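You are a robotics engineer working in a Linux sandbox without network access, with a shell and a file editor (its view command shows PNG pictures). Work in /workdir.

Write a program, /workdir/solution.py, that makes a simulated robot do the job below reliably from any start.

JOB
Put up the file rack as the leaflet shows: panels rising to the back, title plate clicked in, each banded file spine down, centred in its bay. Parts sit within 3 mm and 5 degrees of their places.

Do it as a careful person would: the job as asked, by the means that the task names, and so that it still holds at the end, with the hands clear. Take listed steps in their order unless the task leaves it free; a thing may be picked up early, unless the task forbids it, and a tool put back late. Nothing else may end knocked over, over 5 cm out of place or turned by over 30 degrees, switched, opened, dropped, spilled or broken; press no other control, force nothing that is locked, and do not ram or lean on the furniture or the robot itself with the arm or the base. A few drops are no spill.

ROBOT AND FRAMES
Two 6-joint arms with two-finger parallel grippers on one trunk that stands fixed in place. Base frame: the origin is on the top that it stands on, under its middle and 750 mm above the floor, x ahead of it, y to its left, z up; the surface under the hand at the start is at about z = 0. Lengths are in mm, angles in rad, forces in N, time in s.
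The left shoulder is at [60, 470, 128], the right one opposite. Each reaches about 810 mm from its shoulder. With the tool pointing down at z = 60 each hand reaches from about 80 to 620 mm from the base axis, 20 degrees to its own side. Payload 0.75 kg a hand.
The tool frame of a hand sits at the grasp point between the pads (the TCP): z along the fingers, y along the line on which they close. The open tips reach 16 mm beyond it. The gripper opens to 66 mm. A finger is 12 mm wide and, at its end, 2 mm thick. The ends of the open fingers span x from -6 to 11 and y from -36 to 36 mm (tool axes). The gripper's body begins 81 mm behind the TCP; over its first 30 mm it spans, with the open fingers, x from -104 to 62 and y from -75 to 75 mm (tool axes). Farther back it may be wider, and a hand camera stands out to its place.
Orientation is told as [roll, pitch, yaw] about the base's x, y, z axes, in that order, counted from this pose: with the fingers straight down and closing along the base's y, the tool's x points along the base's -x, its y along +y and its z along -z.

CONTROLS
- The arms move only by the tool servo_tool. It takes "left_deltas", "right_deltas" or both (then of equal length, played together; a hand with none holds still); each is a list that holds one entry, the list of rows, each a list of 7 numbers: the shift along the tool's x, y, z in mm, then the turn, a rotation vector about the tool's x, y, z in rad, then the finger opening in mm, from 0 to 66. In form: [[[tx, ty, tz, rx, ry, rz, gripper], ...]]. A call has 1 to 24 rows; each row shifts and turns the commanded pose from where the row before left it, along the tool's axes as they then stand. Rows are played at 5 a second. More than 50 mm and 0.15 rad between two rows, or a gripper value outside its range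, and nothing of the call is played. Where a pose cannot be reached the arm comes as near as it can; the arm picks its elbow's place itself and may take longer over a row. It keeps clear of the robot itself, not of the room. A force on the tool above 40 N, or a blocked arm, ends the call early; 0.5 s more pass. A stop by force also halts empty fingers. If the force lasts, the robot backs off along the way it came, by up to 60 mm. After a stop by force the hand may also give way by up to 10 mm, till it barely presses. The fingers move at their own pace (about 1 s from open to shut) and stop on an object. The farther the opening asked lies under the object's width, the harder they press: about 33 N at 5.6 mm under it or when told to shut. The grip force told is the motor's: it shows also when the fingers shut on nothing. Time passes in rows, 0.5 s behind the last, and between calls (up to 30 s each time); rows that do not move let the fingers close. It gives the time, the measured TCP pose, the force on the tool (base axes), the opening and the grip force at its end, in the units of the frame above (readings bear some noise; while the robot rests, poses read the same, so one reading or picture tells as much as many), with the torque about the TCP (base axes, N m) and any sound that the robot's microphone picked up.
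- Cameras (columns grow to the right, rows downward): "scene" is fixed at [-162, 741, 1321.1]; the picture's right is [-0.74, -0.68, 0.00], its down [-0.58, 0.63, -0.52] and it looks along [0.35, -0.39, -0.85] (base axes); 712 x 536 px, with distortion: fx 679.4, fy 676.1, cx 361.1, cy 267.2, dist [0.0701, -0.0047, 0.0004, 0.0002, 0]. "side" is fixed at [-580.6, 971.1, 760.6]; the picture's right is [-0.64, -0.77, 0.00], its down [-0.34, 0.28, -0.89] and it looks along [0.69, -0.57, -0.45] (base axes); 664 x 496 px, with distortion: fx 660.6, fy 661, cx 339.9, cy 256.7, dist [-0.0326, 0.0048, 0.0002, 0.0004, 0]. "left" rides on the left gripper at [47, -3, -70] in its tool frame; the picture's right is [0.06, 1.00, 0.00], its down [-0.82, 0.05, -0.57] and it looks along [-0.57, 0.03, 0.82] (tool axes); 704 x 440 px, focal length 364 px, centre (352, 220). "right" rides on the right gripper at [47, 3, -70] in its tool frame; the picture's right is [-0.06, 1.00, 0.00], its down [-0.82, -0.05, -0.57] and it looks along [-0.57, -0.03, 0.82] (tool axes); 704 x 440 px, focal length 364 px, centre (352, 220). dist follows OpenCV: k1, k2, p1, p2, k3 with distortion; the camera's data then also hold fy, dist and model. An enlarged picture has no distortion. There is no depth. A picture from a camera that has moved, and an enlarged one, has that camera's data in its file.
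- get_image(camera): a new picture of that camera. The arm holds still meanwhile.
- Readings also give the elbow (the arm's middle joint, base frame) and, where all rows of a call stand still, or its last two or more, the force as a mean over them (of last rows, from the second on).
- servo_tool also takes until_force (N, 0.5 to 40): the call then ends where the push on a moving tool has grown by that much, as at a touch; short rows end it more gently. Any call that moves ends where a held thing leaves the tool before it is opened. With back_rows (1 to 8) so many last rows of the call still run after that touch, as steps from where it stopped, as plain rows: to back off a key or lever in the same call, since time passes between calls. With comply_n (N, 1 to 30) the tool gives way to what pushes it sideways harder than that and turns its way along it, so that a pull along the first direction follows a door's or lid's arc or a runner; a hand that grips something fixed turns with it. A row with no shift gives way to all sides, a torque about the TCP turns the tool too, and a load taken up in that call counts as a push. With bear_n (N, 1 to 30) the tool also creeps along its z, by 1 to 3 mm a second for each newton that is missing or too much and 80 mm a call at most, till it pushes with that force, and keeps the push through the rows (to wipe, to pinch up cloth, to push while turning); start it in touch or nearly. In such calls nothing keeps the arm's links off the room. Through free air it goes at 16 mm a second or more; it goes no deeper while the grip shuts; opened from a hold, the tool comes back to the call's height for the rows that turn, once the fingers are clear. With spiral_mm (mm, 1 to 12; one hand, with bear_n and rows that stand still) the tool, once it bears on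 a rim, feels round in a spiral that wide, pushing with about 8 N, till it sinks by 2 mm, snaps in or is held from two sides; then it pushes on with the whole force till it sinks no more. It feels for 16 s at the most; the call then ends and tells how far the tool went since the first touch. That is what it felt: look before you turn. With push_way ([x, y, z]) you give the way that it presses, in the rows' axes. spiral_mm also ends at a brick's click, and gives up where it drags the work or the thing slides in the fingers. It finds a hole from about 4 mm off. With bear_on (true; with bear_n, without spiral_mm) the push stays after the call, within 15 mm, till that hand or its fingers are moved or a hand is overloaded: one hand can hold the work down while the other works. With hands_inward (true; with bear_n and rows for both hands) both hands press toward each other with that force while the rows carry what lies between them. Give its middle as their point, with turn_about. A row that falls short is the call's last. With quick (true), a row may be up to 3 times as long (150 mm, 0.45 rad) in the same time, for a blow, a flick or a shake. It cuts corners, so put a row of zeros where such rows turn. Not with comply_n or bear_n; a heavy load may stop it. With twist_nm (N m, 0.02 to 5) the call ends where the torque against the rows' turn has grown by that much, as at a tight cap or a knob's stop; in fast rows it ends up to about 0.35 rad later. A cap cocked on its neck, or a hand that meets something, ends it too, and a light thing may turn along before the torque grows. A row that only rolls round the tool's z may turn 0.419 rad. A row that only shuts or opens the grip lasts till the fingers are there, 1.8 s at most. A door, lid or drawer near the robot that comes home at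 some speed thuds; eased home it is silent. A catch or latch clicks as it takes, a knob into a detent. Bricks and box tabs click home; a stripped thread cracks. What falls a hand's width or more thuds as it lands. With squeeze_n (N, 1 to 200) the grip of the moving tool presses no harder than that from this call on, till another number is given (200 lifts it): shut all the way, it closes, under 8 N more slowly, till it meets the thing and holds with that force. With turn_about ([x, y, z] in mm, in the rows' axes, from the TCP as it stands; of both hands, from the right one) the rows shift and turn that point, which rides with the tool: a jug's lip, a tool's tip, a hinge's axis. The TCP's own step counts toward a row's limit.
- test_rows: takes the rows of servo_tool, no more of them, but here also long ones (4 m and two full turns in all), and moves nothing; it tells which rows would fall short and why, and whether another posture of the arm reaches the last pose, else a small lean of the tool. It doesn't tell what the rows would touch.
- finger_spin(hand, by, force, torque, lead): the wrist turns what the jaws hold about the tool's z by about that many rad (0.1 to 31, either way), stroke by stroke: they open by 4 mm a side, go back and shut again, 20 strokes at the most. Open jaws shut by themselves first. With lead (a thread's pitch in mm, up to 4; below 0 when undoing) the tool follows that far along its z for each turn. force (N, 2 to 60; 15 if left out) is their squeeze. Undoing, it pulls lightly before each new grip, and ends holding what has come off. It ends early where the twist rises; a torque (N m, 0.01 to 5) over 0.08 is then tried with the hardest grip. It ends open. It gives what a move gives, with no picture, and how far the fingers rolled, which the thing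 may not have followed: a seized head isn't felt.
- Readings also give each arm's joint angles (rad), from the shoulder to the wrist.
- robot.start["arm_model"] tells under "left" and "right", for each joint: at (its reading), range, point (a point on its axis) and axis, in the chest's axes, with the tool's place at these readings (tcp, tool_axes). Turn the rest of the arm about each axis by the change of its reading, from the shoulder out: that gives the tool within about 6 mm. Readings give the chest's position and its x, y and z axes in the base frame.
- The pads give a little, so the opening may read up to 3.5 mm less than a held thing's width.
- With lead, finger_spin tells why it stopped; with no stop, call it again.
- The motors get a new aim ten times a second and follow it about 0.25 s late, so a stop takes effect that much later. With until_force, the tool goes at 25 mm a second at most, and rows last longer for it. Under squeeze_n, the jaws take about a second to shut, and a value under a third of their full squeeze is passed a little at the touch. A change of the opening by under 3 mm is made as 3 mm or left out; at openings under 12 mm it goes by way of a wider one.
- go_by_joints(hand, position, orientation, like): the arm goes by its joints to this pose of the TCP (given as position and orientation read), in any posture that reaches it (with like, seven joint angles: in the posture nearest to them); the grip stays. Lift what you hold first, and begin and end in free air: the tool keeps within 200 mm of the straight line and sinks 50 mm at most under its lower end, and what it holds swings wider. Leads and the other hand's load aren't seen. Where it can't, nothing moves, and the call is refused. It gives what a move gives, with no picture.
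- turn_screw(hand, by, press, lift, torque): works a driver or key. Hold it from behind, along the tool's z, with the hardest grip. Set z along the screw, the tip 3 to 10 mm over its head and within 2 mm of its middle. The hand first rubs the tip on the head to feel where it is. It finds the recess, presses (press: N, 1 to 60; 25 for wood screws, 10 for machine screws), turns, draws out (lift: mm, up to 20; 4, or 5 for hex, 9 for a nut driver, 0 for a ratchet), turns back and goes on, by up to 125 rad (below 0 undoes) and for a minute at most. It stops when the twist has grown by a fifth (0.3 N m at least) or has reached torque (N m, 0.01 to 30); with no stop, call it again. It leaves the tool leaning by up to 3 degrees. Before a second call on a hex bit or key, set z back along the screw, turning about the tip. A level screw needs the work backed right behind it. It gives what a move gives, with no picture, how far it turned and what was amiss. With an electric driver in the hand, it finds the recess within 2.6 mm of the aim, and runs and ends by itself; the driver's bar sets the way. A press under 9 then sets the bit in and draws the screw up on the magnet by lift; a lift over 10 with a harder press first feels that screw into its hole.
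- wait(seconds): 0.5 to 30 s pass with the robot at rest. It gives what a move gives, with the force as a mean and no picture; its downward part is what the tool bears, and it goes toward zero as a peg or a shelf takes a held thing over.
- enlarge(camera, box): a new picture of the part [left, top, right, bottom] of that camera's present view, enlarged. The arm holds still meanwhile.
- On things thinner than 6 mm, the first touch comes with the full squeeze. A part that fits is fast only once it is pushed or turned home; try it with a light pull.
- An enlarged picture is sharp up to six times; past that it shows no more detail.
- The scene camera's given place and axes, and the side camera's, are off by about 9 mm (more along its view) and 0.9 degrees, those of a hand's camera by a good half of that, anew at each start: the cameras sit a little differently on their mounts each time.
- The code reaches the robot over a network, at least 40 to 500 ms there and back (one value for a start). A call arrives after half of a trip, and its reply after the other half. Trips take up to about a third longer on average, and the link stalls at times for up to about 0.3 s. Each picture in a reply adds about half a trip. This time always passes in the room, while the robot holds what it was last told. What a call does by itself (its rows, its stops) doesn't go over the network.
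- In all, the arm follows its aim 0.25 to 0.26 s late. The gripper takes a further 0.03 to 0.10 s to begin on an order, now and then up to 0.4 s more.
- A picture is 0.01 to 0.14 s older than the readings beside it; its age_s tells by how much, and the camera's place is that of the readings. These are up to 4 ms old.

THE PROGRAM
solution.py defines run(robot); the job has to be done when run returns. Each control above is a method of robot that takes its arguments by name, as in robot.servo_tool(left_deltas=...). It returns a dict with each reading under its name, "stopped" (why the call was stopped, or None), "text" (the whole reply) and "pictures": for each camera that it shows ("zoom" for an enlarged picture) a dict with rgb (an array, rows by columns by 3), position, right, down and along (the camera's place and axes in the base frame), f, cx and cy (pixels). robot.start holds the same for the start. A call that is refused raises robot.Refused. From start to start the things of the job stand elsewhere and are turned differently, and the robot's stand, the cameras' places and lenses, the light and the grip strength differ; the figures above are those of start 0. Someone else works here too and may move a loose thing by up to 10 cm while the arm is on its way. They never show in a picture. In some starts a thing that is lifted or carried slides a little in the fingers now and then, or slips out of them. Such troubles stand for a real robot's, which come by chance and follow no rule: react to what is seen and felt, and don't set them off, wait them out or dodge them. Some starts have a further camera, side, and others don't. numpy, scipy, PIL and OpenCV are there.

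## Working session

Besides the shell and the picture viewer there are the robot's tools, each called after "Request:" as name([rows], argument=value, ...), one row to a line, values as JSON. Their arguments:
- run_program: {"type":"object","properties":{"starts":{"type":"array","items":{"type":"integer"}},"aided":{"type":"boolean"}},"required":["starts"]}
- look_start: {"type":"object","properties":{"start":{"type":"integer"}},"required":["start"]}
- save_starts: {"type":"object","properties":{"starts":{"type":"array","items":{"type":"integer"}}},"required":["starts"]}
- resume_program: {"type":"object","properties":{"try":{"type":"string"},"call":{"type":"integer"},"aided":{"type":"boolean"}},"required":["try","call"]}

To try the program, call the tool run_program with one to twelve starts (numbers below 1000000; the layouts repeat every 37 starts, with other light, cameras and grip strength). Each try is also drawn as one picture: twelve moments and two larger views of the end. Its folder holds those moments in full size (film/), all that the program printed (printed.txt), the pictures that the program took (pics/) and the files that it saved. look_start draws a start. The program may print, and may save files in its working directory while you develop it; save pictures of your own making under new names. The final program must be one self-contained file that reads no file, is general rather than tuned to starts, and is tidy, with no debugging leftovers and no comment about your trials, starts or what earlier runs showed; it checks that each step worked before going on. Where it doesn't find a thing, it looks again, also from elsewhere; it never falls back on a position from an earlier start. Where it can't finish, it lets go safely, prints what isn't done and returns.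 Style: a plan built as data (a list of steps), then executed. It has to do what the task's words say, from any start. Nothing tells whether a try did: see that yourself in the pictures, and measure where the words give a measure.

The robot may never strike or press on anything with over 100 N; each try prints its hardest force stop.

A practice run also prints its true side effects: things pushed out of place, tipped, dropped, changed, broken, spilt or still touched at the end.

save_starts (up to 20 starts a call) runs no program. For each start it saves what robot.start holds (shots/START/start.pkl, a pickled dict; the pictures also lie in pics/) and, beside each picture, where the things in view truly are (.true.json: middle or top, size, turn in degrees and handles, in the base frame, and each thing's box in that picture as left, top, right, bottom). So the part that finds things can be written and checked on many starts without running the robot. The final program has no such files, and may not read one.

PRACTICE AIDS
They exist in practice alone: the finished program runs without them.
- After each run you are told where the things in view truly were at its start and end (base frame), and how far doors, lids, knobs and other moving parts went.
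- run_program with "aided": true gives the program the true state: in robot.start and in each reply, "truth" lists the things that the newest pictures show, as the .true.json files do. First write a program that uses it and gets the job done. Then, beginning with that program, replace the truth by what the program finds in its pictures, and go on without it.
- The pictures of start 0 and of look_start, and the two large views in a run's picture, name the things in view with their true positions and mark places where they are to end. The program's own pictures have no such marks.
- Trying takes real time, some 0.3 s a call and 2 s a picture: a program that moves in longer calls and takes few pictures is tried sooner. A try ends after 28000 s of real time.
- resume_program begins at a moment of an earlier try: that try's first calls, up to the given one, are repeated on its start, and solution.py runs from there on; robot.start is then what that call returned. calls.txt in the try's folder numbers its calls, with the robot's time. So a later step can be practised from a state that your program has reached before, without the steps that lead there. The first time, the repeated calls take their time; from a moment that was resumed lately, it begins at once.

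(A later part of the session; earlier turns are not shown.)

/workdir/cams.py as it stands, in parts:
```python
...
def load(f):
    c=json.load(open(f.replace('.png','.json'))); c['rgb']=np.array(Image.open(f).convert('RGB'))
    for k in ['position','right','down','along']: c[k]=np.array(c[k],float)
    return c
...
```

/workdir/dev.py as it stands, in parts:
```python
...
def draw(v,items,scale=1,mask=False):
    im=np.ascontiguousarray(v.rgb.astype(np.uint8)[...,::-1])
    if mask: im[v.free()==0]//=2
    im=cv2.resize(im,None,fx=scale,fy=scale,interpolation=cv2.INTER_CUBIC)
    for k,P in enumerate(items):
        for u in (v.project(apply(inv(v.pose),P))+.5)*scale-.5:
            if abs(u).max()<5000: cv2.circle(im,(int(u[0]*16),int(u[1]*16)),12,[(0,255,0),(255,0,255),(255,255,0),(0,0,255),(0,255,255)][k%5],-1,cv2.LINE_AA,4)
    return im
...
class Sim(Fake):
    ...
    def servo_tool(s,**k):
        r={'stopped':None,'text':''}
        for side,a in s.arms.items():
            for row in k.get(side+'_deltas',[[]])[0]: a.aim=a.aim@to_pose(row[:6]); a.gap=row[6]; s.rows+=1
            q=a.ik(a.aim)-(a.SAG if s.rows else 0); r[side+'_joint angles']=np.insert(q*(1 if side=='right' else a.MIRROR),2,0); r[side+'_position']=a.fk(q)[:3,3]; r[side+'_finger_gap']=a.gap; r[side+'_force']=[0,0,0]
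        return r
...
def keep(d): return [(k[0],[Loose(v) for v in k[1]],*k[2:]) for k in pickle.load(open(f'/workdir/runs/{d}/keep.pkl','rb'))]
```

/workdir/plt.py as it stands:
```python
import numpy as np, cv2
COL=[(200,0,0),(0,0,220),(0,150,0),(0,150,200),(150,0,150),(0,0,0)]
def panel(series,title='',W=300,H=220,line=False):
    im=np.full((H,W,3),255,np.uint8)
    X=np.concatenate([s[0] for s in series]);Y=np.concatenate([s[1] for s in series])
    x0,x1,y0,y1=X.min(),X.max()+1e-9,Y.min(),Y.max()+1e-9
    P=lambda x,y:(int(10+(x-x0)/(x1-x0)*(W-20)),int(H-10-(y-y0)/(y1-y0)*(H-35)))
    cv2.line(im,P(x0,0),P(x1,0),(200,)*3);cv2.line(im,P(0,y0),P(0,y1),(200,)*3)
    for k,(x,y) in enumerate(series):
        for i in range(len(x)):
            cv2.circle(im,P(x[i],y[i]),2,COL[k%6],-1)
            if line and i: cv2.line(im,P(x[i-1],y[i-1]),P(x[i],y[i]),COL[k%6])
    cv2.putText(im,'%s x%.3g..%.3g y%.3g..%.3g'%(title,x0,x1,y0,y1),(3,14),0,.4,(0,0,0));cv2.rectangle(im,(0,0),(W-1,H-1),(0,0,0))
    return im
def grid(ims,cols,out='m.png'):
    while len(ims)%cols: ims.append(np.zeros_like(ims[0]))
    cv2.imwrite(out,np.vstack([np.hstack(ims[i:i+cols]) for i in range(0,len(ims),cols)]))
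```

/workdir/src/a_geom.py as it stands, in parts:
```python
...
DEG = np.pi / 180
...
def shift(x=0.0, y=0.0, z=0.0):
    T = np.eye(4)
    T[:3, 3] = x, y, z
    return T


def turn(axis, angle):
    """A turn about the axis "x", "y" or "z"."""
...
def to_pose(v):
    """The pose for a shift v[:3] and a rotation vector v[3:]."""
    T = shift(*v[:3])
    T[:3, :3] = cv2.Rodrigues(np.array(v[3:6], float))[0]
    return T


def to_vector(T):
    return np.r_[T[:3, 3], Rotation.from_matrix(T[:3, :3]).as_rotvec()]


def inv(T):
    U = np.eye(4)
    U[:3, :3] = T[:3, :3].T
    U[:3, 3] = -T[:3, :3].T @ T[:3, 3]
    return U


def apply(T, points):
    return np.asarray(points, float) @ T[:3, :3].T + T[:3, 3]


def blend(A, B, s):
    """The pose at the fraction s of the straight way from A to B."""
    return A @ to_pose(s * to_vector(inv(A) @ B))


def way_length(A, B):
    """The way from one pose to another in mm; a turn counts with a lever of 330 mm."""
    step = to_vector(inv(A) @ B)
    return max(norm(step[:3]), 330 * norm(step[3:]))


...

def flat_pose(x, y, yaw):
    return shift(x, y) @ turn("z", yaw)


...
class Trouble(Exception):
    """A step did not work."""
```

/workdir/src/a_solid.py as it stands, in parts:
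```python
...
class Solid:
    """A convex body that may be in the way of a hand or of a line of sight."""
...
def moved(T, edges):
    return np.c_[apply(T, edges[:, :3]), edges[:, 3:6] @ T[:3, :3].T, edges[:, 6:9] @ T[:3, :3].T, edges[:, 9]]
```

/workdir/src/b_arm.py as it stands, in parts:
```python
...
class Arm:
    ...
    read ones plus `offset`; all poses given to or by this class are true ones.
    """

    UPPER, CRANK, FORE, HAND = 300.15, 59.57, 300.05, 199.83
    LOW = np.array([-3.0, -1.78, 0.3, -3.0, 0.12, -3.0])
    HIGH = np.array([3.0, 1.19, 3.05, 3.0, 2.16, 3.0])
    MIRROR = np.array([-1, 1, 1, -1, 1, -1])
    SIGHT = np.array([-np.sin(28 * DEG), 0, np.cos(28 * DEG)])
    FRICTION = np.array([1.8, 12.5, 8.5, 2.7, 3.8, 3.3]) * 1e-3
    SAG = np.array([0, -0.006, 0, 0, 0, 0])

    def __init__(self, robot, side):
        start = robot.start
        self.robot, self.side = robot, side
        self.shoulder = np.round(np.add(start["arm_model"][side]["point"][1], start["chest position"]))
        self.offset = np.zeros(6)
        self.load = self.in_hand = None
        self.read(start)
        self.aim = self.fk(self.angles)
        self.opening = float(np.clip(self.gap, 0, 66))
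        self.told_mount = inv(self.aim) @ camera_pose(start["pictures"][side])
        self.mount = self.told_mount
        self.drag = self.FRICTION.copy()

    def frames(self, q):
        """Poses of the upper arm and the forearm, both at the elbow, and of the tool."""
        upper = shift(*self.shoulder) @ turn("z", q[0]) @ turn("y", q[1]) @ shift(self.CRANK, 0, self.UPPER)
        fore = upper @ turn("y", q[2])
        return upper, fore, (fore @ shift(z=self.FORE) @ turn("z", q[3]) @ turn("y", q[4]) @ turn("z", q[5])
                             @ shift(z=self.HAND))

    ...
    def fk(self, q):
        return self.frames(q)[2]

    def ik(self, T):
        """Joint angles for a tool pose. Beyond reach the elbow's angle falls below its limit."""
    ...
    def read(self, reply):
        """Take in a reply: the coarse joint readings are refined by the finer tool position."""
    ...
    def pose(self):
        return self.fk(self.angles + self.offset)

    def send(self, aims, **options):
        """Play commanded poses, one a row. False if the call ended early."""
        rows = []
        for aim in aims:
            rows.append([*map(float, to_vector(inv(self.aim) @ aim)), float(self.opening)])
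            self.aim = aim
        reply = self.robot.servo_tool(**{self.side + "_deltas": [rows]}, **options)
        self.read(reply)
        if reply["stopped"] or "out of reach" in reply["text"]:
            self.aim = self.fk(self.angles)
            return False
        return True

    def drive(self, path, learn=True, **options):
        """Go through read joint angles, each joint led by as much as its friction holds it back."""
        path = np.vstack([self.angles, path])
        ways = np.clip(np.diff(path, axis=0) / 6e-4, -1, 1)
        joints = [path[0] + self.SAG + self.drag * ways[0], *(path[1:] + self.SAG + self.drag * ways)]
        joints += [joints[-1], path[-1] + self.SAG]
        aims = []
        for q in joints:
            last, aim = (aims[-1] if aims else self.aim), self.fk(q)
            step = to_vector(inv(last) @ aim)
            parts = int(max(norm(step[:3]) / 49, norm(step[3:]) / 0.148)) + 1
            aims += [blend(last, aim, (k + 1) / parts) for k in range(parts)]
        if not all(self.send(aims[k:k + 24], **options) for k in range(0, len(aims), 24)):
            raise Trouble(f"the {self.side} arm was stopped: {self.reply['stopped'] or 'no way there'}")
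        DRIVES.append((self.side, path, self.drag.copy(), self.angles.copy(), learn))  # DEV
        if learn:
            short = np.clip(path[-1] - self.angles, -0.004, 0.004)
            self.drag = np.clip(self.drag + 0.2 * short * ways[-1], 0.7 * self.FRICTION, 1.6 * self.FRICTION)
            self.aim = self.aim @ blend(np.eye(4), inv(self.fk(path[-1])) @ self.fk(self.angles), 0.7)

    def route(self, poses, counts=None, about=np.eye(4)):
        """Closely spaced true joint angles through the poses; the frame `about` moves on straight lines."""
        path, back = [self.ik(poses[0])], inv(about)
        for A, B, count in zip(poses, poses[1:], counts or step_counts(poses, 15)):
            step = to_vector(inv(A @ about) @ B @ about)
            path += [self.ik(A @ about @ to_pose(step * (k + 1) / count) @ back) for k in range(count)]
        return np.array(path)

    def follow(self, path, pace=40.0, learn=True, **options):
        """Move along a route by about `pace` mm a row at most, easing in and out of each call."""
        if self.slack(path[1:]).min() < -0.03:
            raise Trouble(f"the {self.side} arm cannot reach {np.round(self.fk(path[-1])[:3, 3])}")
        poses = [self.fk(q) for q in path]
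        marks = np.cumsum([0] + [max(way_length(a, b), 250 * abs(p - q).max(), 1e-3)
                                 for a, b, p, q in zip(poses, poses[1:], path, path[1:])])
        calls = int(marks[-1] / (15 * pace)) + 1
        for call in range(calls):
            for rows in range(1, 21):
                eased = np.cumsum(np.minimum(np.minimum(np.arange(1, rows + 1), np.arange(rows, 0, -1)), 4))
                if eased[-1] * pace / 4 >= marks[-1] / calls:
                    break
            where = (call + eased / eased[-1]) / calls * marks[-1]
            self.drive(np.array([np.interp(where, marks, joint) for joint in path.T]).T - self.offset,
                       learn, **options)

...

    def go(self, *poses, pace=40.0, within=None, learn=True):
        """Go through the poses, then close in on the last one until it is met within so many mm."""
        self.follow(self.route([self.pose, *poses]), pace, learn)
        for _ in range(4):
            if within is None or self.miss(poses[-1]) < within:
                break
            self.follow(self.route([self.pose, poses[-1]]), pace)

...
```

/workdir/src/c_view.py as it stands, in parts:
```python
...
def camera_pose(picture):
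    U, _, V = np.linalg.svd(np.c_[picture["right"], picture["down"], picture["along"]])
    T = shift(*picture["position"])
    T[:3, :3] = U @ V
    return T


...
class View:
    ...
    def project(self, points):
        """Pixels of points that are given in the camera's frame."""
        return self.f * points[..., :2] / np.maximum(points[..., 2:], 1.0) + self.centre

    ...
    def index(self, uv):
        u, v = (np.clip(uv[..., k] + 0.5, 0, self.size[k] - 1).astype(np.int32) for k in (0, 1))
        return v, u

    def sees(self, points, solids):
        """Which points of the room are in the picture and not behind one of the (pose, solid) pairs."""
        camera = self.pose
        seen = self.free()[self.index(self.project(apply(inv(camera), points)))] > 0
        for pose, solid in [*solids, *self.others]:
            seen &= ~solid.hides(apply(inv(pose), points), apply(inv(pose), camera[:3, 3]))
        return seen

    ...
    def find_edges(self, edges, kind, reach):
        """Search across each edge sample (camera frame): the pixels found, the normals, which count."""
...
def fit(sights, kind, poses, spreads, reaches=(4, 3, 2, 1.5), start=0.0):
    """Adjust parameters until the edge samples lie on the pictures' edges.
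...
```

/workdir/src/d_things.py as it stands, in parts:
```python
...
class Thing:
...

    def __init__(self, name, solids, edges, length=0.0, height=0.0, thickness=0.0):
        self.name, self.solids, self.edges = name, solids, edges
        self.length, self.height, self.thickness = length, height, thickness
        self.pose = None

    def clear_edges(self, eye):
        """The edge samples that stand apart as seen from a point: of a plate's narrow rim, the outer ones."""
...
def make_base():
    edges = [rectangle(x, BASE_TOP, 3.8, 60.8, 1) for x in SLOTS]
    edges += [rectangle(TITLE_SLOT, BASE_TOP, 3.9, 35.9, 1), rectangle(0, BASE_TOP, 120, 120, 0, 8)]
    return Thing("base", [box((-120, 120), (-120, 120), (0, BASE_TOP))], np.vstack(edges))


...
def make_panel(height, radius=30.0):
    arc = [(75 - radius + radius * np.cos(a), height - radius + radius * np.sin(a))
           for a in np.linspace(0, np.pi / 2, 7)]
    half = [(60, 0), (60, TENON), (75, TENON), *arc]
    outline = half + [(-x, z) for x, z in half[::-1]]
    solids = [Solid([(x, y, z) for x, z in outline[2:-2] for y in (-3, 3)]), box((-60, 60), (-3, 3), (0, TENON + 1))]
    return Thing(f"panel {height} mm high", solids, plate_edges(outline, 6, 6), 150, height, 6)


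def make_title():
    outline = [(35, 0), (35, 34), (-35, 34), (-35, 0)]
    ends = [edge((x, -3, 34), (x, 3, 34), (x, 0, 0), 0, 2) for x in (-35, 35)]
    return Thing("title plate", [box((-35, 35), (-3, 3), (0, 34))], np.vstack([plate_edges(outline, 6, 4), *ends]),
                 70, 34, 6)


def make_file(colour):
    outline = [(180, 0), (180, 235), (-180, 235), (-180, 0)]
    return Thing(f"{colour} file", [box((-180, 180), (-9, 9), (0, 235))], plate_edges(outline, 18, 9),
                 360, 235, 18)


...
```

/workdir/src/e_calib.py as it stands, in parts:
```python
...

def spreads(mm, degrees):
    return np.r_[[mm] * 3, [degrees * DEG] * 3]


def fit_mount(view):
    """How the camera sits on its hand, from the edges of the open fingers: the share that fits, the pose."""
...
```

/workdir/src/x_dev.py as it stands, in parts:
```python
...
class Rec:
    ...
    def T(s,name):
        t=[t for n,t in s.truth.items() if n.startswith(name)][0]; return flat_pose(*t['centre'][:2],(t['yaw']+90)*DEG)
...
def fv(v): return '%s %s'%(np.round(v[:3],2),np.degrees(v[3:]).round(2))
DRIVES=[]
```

```bash
cd /workdir && python3 - <<'E'
s=open('src/b_arm.py').read()
s=s.replace('''    FRICTION = np.array([1.8, 12.5, 8.5, 2.7, 3.8, 3.3]) * 1e-3
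    SAG = np.array([0, -0.006, 0, 0, 0, 0])
''','''    # Weights of the terms of `lag_terms` (first sag, then friction), and how far they may be off.
    LAG = np.array([-4, 17, 5.5, 6.5, 1, 9, 2.3, 2.2, 6.6, 8.5, 6.9, 1.7, 3.3, 2.3]) * 1e-3
    LAG_SPREAD = np.array([2, 2, 2, 2, 2, 2, 1, 0.4, 1.5, 1.2, 1, 0.4, 0.7, 0.5]) * 1e-3
''')
s=s.replace('''        self.aim = self.fk(self.angles)
        self.opening = float(np.clip(self.gap, 0, 66))
        self.told_mount = inv(self.aim) @ camera_pose(start["pictures"][side])
        self.mount = self.told_mount
        self.drag = self.FRICTION.copy()
''','''        self.opening = float(np.clip(self.gap, 0, 66))
        self.mount = self.told_mount = inv(self.pose) @ camera_pose(start["pictures"][side])
        self.lag = self.LAG.copy()
        self.aim = self.command(self.angles, np.zeros(6))
        self.doubt = np.diag(np.r_[spreads(2, 0.3), self.LAG_SPREAD] ** 2)
''')
a=s.index("    def send("); b=s.index("    def route(")
s=s[:a]+'''    def lag_terms(self, q, ways):
        """The terms by which joints come to rest off their command, having moved in these directions."""
        _, fore, tool = self.frames(q)
        elbow, wrist, tcp = ((point - self.shoulder) @ [np.cos(q[0]), np.sin(q[0]), 0] / 300
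                             for point in (fore[:3, 3], tool[:3, 3] - self.HAND * tool[:3, 2], tool[:3, 3]))
        droop = np.cross(tool[:3, 2], [0, 0, -1]) @ (fore @ turn("z", q[3]))[:3, :3]
        terms = np.zeros((6, len(self.LAG)))
        terms[[1, 1, 1, 2, 2, 3, 4], range(7)] = 1, wrist, tcp - wrist, 1, wrist - elbow, droop[2], droop[1]
        terms[[0, 1, 1, 2, 3, 4, 5], range(7, 14)] = -ways[[0, 1, 1, 2, 3, 4, 5]] * [1, 1, wrist, 1, 1, 1, 1]
        return terms

    def command(self, q, ways):
        return self.fk(q - self.lag_terms(q, ways) @ self.lag)

    def blur(self, mm, degrees):
        """Grow less sure of the pose that the controller aims at."""
        self.doubt[:6, :6] += np.diag(spreads(mm, degrees) ** 2)

    def learn(self, ways, trusted):
        """A Kalman filter's update of the controller's aim and the lag's weights, after a free move."""
        q, terms = self.ik(self.aim), self.lag_terms(self.angles, ways)
        J = np.array([self.ik(self.aim @ to_pose(d)) - q for d in np.eye(6) * 1e-5]).T / 1e-5
        noise = J * spreads(0.3, 0.11) ** 2 @ J.T + np.diag(np.where(trusted, 1e-3, 0.02) ** 2)
        H = np.c_[J, terms]
        gain = self.doubt @ H.T @ np.linalg.inv(H @ self.doubt @ H.T + noise)
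        step = gain @ (self.angles - q - terms @ self.lag)
        self.aim, self.lag = self.aim @ to_pose(step[:6]), self.lag + step[6:]
        self.doubt = self.doubt - gain @ H @ self.doubt

    def send(self, aims, **options):
        """Play commanded poses, one a row."""
        rows = [[*map(float, to_vector(inv(a) @ b)), float(self.opening)] for a, b in zip([self.aim, *aims], aims)]
        self.read(self.robot.servo_tool(**{self.side + "_deltas": [rows]}, **options))
        back, carry = inv(aims[-1]) @ self.aim, np.eye(len(self.doubt))
        carry[:3, :3] = carry[3:6, 3:6] = back[:3, :3]
        carry[:3, 3:6] = np.cross(back[:3, 3], back[:3, :3], axis=0)
        self.doubt = carry @ self.doubt @ carry.T
        far = np.sqrt(way_length(self.aim, aims[-1]) / 300)
        self.blur(0.2 + far * (1.0 if self.load else 0.4), 0.04 + far * (0.15 if self.load else 0.05))
        self.aim = aims[-1]
        if self.reply["stopped"] or "out of reach" in self.reply["text"]:
            self.aim = self.fk(self.angles)
            self.blur(6, 1)
            raise Trouble(f"the {self.side} arm was stopped: {self.reply['stopped'] or 'no way there'}")

    def drive(self, path, free=True, **options):
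        """Go through read joint angles, each joint led by as much as it will lag."""
        path = np.vstack([self.angles, path])
        ways = np.clip(np.diff(path, axis=0) / 6e-4, -1, 1)
        aims = [self.aim]
        for aim in map(self.command, [*path, path[-1]], [ways[0], *ways, ways[-1]]):
            last, parts = aims[-1], int(way_length(aims[-1], aim) / 48) + 1
            aims += [blend(last, aim, (k + 1) / parts) for k in range(parts)]
        for k in range(1, len(aims), 24):
            self.send(aims[k:k + 24], **options)
        DRIVES.append((self.side, path, self.angles.copy(), free))  # DEV
        if free:
            turned = np.minimum(ways[-1] * (path[-1] - path[-2]), 1) + np.maximum(ways[-1] * (path[-2] - path[max(-5, -len(path))]), 0)
            self.learn(ways[-1], turned > 0.002)

'''+s[b:]
s=s.replace("learn=True, **options):\n        \"\"\"Move along","free=True, **options):\n        \"\"\"Move along").replace("                       learn, **options)","                       free, **options)").replace("within=None, learn=True)","within=None, free=True)").replace("pace, learn)","pace, free)")
s=s.replace("np.minimum(ways[-1] * (path[-1] - path[-2]), 1) + np.maximum(ways[-1] * (path[-2] - path[max(-5, -len(path))]), 0)","ways[-1] * (path[-1] - path[-5:]).T.T").replace("turned = ways[-1] * (path[-1] - path[-5:]).T.T\n            self.learn(ways[-1], turned > 0.002)","self.learn(ways[-1], (ways[-1] * (path[-1] - path[-5:])).max(0) > 0.002)")
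s+='''
    def take(self, thing, in_hand):
        """Note that the hand now bears a thing, or with None, that it no longer does."""
        change = (thing.weight if thing else 0) - (self.load.weight if self.load else 0)
        self.load, self.in_hand = thing, in_hand
        self.aim = shift(z=-0.7 * change) @ self.aim
        self.blur(0.4 * abs(change), 0.08 * abs(change))
'''
open('src/b_arm.py','w').write(s)
s=open('src/e_calib.py').read()
f='''def spreads(mm, degrees):
    return np.r_[[mm] * 3, [degrees * DEG] * 3]


'''
open('src/e_calib.py','w').write(s.replace(f,''))
s=open('src/a_geom.py').read()
open('src/a_geom.py','w').write(s.replace('def flat_pose(',f+'def flat_pose('))
s=open('src/d_things.py').read()
s=s.replace("thickness=0.0):","thickness=0.0, weight=0.0):").replace("self.length, self.height, self.thickness = length, height, thickness","self.length, self.height, self.thickness, self.weight = length, height, thickness, weight")
s=s.replace("150, height, 6)","150, height, 6, height / 180)").replace("70, 34, 6)","70, 34, 6, 0.5)").replace("360, 235, 18)","360, 235, 18, 4.5)")
open('src/d_things.py','w').write(s)
E
sed -i 's/q=a.ik(a.aim)-(a.SAG if s.rows else 0);/q0=a.angles; q=a.ik(a.aim); q=q+a.lag_terms(q,np.sign(q-q0)*(side+"_deltas" in k))@a.lag; a.angles=q;/' dev.py
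cat > t.py <<'E'
from dev import *
def E_(h,t):
    r,tw,td,w,dh=t; h=h+dh
    arc=[(w-r+r*np.cos(a),h-r+r*np.sin(a)) for a in np.linspace(0,np.pi/2,7)]
    half=[(tw,0),(tw,td),(w,td),*arc]; o=half+[(-x,z) for x,z in half[::-1]]; out=[]
    for (x0,z0),(x1,z1),n in zip(o,o[1:]+o[:1],[5,4,14]+[2]*6+[14]+[2]*6+[14,4,5,20]):
        for y in(-3,3):
            a,b=np.array([x0,y,z0]),np.array([x1,y,z1]); out.append(np.c_[a+(b-a)*((np.arange(n)+.5)/n)[:,None],np.tile(np.r_[(b-a)/norm(b-a),z1-z0,np.sign(y),x0-x1,0],(n,1))])
    return np.vstack(out)
ims=[]; base=make_base()
for d,kk in (('014_start20',1),('014_start14',0),('014_start20',0)):
    _,V,P,B,h,hs=keep(d)[kk]; t=np.array([30,60,20,75.,0]); x=np.zeros(6); p=make_panel(h); hand=[(T,Solid(q)) for T,q in hs]
    for g in range(0,len(V),3):
        vs=V[g:g+3]; eb=[base.edges[v.sees(apply(B,base.edges[:,:3]),[(P,s) for s in p.solids])] for v in vs]; ok=[i for i in range(3) if len(eb[i])>8]
        c,sh=fit([(vs[i],eb[i]) for i in ok],shades,lambda c:[inv(vs[0].pose@to_pose(c))@B]*len(ok),spreads(1,.3),(2,1.5,1)); C=vs[0].pose@to_pose(c)
        for v in vs: v.shifted=C
    for reach in (4,3,2,2,1.5,1.5):
        E=E_(h,t); F=[]; Q=P@to_pose(x); p.edges=np.c_[E,np.arange(len(E))]
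        for v in V:
            f,n,g=v.find_edges(moved(inv(v.pose)@Q,E),shades,max(2,reach*v.f/500)); m=np.zeros(len(E),bool); m[p.clear_edges(apply(inv(Q),v.pose[:3,3]))[:,10].astype(int)]=1
            F.append((f,n,g&m&v.sees(apply(Q,E[:,:3]),hand)))
        def res(y):
            E=E_(h,y[6:])[:,:3]; return np.concatenate([(((v.project(apply(inv(v.pose)@P@to_pose(y[:6]),E))-f)*n).sum(1)*400/v.f)[g] for v,(f,n,g) in zip(V,F)])
        r=least_squares(res,np.r_[x,t],loss='cauchy',f_scale=.15*reach,x_scale=[1,1,1,.01,.01,.01,1,1,1,1,1]); x=r.x[:6]; t=r.x[6:]
    Q=P@to_pose(x); print(h,len(V),t,round(np.mean(abs(r.fun)<.4),2),'moved',fv(x))
    E=E_(h,t)
    if kk==1: ims+=[draw(v,[apply(Q,E[g,:3])]) for v,(f,n,g) in list(zip(V,F))[::3]]
grid(ims,2)
E
python3 t.py
```

```text
110 12 [25.24 59.96 22.48 74.94  0.25] 0.85 moved [-0.05  0.06 -0.17] [0.06 0.   0.02]
170 12 [25.   60.15 22.43 74.88  0.32] 0.77 moved [ 0.    0.02 -0.13] [0.1  0.11 0.1 ]
170 12 [25.2  60.23 20.46 75.36 -1.9 ] 0.74 moved [ 0.31 -0.43  1.63] [-0.35 -0.26 -0.34]
```

View /workdir/m.png

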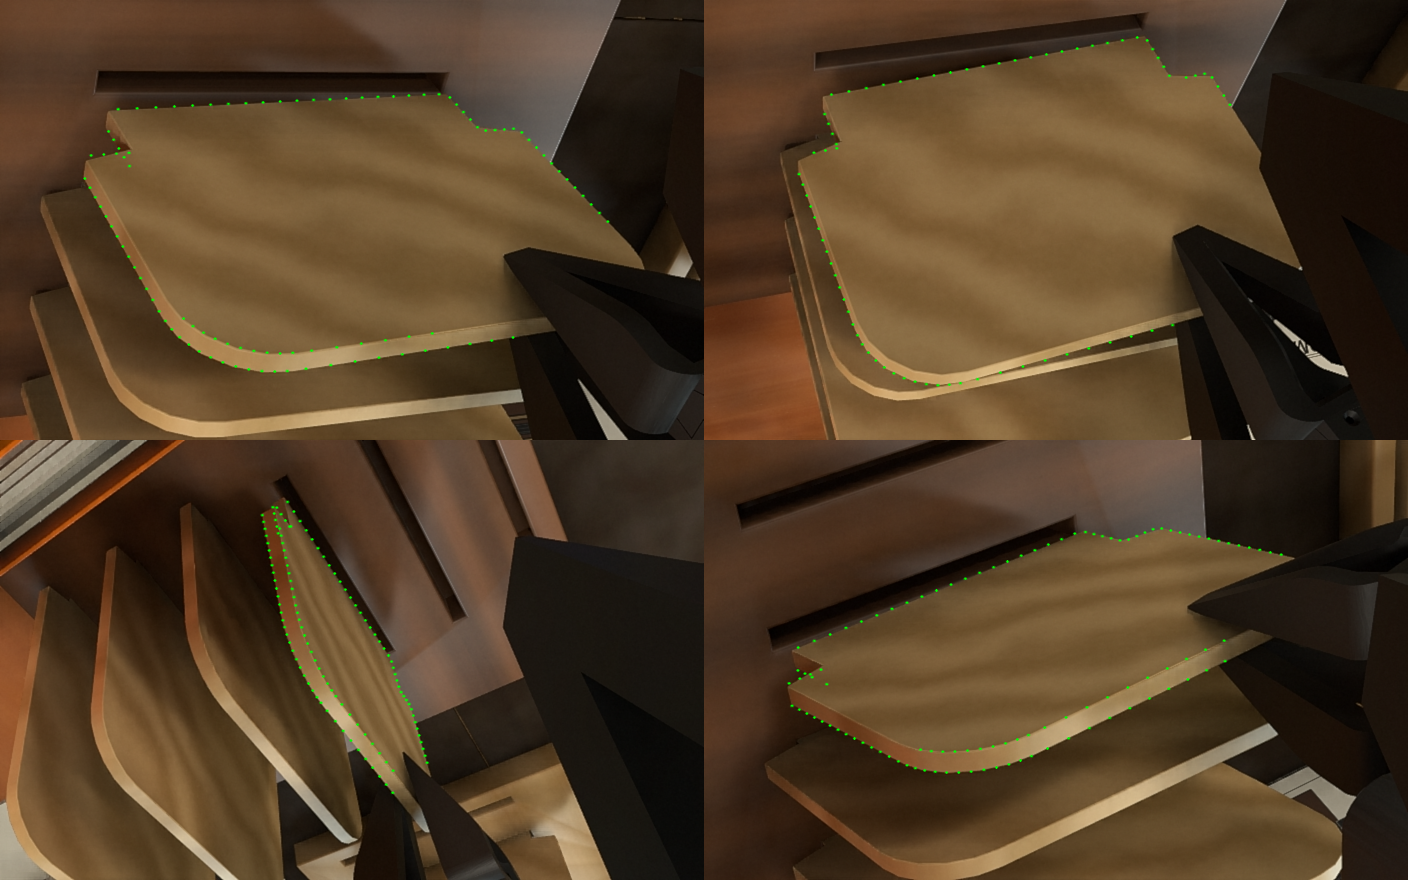

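```bash
cd /workdir && ls && wc -l src/*.py && cat src/a_geom.py src/a_solid.py
```

```text
cams.py
d2.pkl
dev.py
e1.py
e2.py
e3.py
e4.py
e5.py
e6.py
kin0.py
lib0.py
m.png
m2.png
mont.py
pics
plt.py
pnp.pkl
runs
seq.pkl
shots
solution.py
src
start0
t.py
t2.py
t3.py
t4.py
t5.py
t6.py
tab.py
th.pkl
vis0.py
   95 src/a_geom.py
   89 src/a_solid.py
  202 src/b_arm.py
  190 src/c_view.py
   83 src/d_things.py
   71 src/e_calib.py
  145 src/f_desk.py
   26 src/x_dev.py
  901 total
from copy import copy
from functools import lru_cache
from itertools import islice, product
from math import dist

import cv2
import numpy as np
from numpy.linalg import norm
from scipy.ndimage import gaussian_filter1d
from scipy.optimize import least_squares, minimize
from scipy.spatial import ConvexHull
from scipy.spatial.distance import cdist
from scipy.spatial.transform import Rotation

DEG = np.pi / 180


# ---------------------------------------------------------------- rigid poses

def shift(x=0.0, y=0.0, z=0.0):
    T = np.eye(4)
    T[:3, 3] = x, y, z
    return T


def turn(axis, angle):
    """A turn about the axis "x", "y" or "z"."""
    i, j = {"x": (1, 2), "y": (2, 0), "z": (0, 1)}[axis]
    T = np.eye(4)
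    T[i, i] = T[j, j] = np.cos(angle)
    T[j, i] = np.sin(angle)
    T[i, j] = -T[j, i]
    return T


def to_pose(v):
    """The pose for a shift v[:3] and a rotation vector v[3:]."""
    T = shift(*v[:3])
    T[:3, :3] = cv2.Rodrigues(np.array(v[3:6], float))[0]
    return T


def to_vector(T):
    return np.r_[T[:3, 3], Rotation.from_matrix(T[:3, :3]).as_rotvec()]


def inv(T):
    U = np.eye(4)
    U[:3, :3] = T[:3, :3].T
    U[:3, 3] = -T[:3, :3].T @ T[:3, 3]
    return U


def apply(T, points):
    return np.asarray(points, float) @ T[:3, :3].T + T[:3, 3]


def blend(A, B, s):
    """The pose at the fraction s of the straight way from A to B."""
    return A @ to_pose(s * to_vector(inv(A) @ B))


def way_length(A, B):
    """The way from one pose to another in mm; a turn counts with a lever of 330 mm."""
    step = to_vector(inv(A) @ B)
    return max(norm(step[:3]), 330 * norm(step[3:]))


def step_counts(poses, step):
    return [int(way_length(A, B) / step) + 1 for A, B in zip(poses, poses[1:])]


def spreads(mm, degrees):
    return np.r_[[mm] * 3, [degrees * DEG] * 3]


def flat_pose(x, y, yaw):
    return shift(x, y) @ turn("z", yaw)


def yaw_of(T):
    return np.arctan2(T[1, 0], T[0, 0])


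DOWN = np.diag([-1.0, 1.0, -1.0, 1.0])


def tool_pose(position, yaw=0.0, pitch=0.0):
    """Fingers down, turned by yaw; a positive pitch makes the camera look more steeply down."""
    return shift(*position) @ turn("z", yaw) @ turn("y", pitch) @ DOWN


class Trouble(Exception):
    """A step did not work."""



# ---------------------------------------------------------------- shapes

class Solid:
    """A convex body that may be in the way of a hand or of a line of sight."""

    def __init__(self, corners):
        corners = np.array(corners, float)
        hull = ConvexHull(corners)
        self.planes = np.unique(hull.equations.round(5), axis=0)
        pairs = {tuple(sorted(pair)) for a, b, c in hull.simplices for pair in ((a, b), (b, c), (a, c))}
        lines = [np.linspace(corners[a], corners[b], min(int(dist(corners[a], corners[b]) / 25) + 2, 16))
                 for a, b in pairs]
        self.points = np.unique(np.vstack(lines).round(3), axis=0)
        self.centre = corners.mean(0)
        self.radius = norm(corners - self.centre, axis=1).max()

    def heights(self, points):
        return points @ self.planes[:, :3].T + self.planes[:, 3]

    def distance(self, points):
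        return self.heights(points).max(-1)

    def hides(self, points, eye, grow=-0.3):
        a, b = self.heights(points) - grow, self.heights(eye) - grow
        cut = a / np.where(abs(a - b) > 1e-9, a - b, 1e-9)
        enter = np.where(a > 0, np.where(b > 0, 2, cut), 0).max(-1)
        leave = np.where(b > 0, np.where(a > 0, -1, cut), 1).min(-1)
        return enter < leave


def corners(xs, ys, zs):
    return list(product(xs, ys, zs))


def box(xs, ys, zs):
    return Solid(corners(xs, ys, zs))


def clearances(movers, others, enough):
    """The least distance between two lists of (pose, solid), for each of the movers' many poses."""
    least = np.full(len(movers[0][0]), float(enough))
    for pose, b in others:
        into = np.linalg.inv(pose)
        for poses, a in movers:
            T = into @ poses
            near = b.distance(T[:, :3, :3] @ a.centre + T[:, :3, 3]) < a.radius + least
            if near.any():
                R, t = T[near, :3, :3], T[near, None, :3, 3]
                least[near] = np.min([least[near], b.distance(a.points @ R.transpose(0, 2, 1) + t).min(1),
                                      a.distance((b.points - t) @ R).min(1)], axis=0)
    return least


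@lru_cache(maxsize=None)
def fingers(gap):
    return [Solid(corners((-5, 10), (s * gap / 2, s * (gap / 2 + 4)), (16,))
                  + corners((-30, 26), (s * gap / 2, s * (gap / 2 + 34)), (-70,))) for s in (-1, 1)]


HAND_BODY = [box((-104, 62), (-38, 38), (-125, -81)), box((-35, 62), (-75, 75), (-125, -81)),
             box((-35, 45), (-38, 38), (-225, -125))]
FOREARM = box((-35, 35), (-35, 35), (-40, 300))
UPPER_ARM = Solid(corners((-95, -25), (-40, 40), (-300,)) + corners((-90, 35), (-40, 40), (35,)))
PEDESTAL = box((-80, 80), (-80, 80), (-128, 45))
MAST = [box((-50, 50), (-50, 50), (0, 50)),
        Solid(corners((-25, 25), (-25, 25), (50,)) + corners((-220, -170), (-25, 25), (700,)))]


def edge(a, b, outward, sign=0, step=6.0):
    """Samples along an edge: point, direction, outward direction, and +1 if outside is brighter."""
    a, b = np.array(a, float), np.array(b, float)
    count = max(1, round(norm(b - a) / step))
    points = a + (b - a) * ((np.arange(count) + 0.5) / count)[:, None]
    return np.c_[points, np.tile(np.r_[(b - a) / norm(b - a), outward, sign], (count, 1))]


def rectangle(x, z, half_x, half_y, sign=0, step=6.0):
    """The edges of a level rectangle."""
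    return np.vstack(
        [edge((x + s * half_x, 1 - half_y, z), (x + s * half_x, half_y - 1, z), (s, 0, 0), sign, step)
         for s in (-1, 1)]
        + [edge((x + 2 - half_x, s * half_y, z), (x + half_x - 2, s * half_y, z), (0, s, 0), sign, min(step, half_x / 3))
           for s in (-1, 1)])


def moved(T, edges):
    return np.c_[apply(T, edges[:, :3]), edges[:, 3:6] @ T[:3, :3].T, edges[:, 6:9] @ T[:3, :3].T, edges[:, 9]]
```

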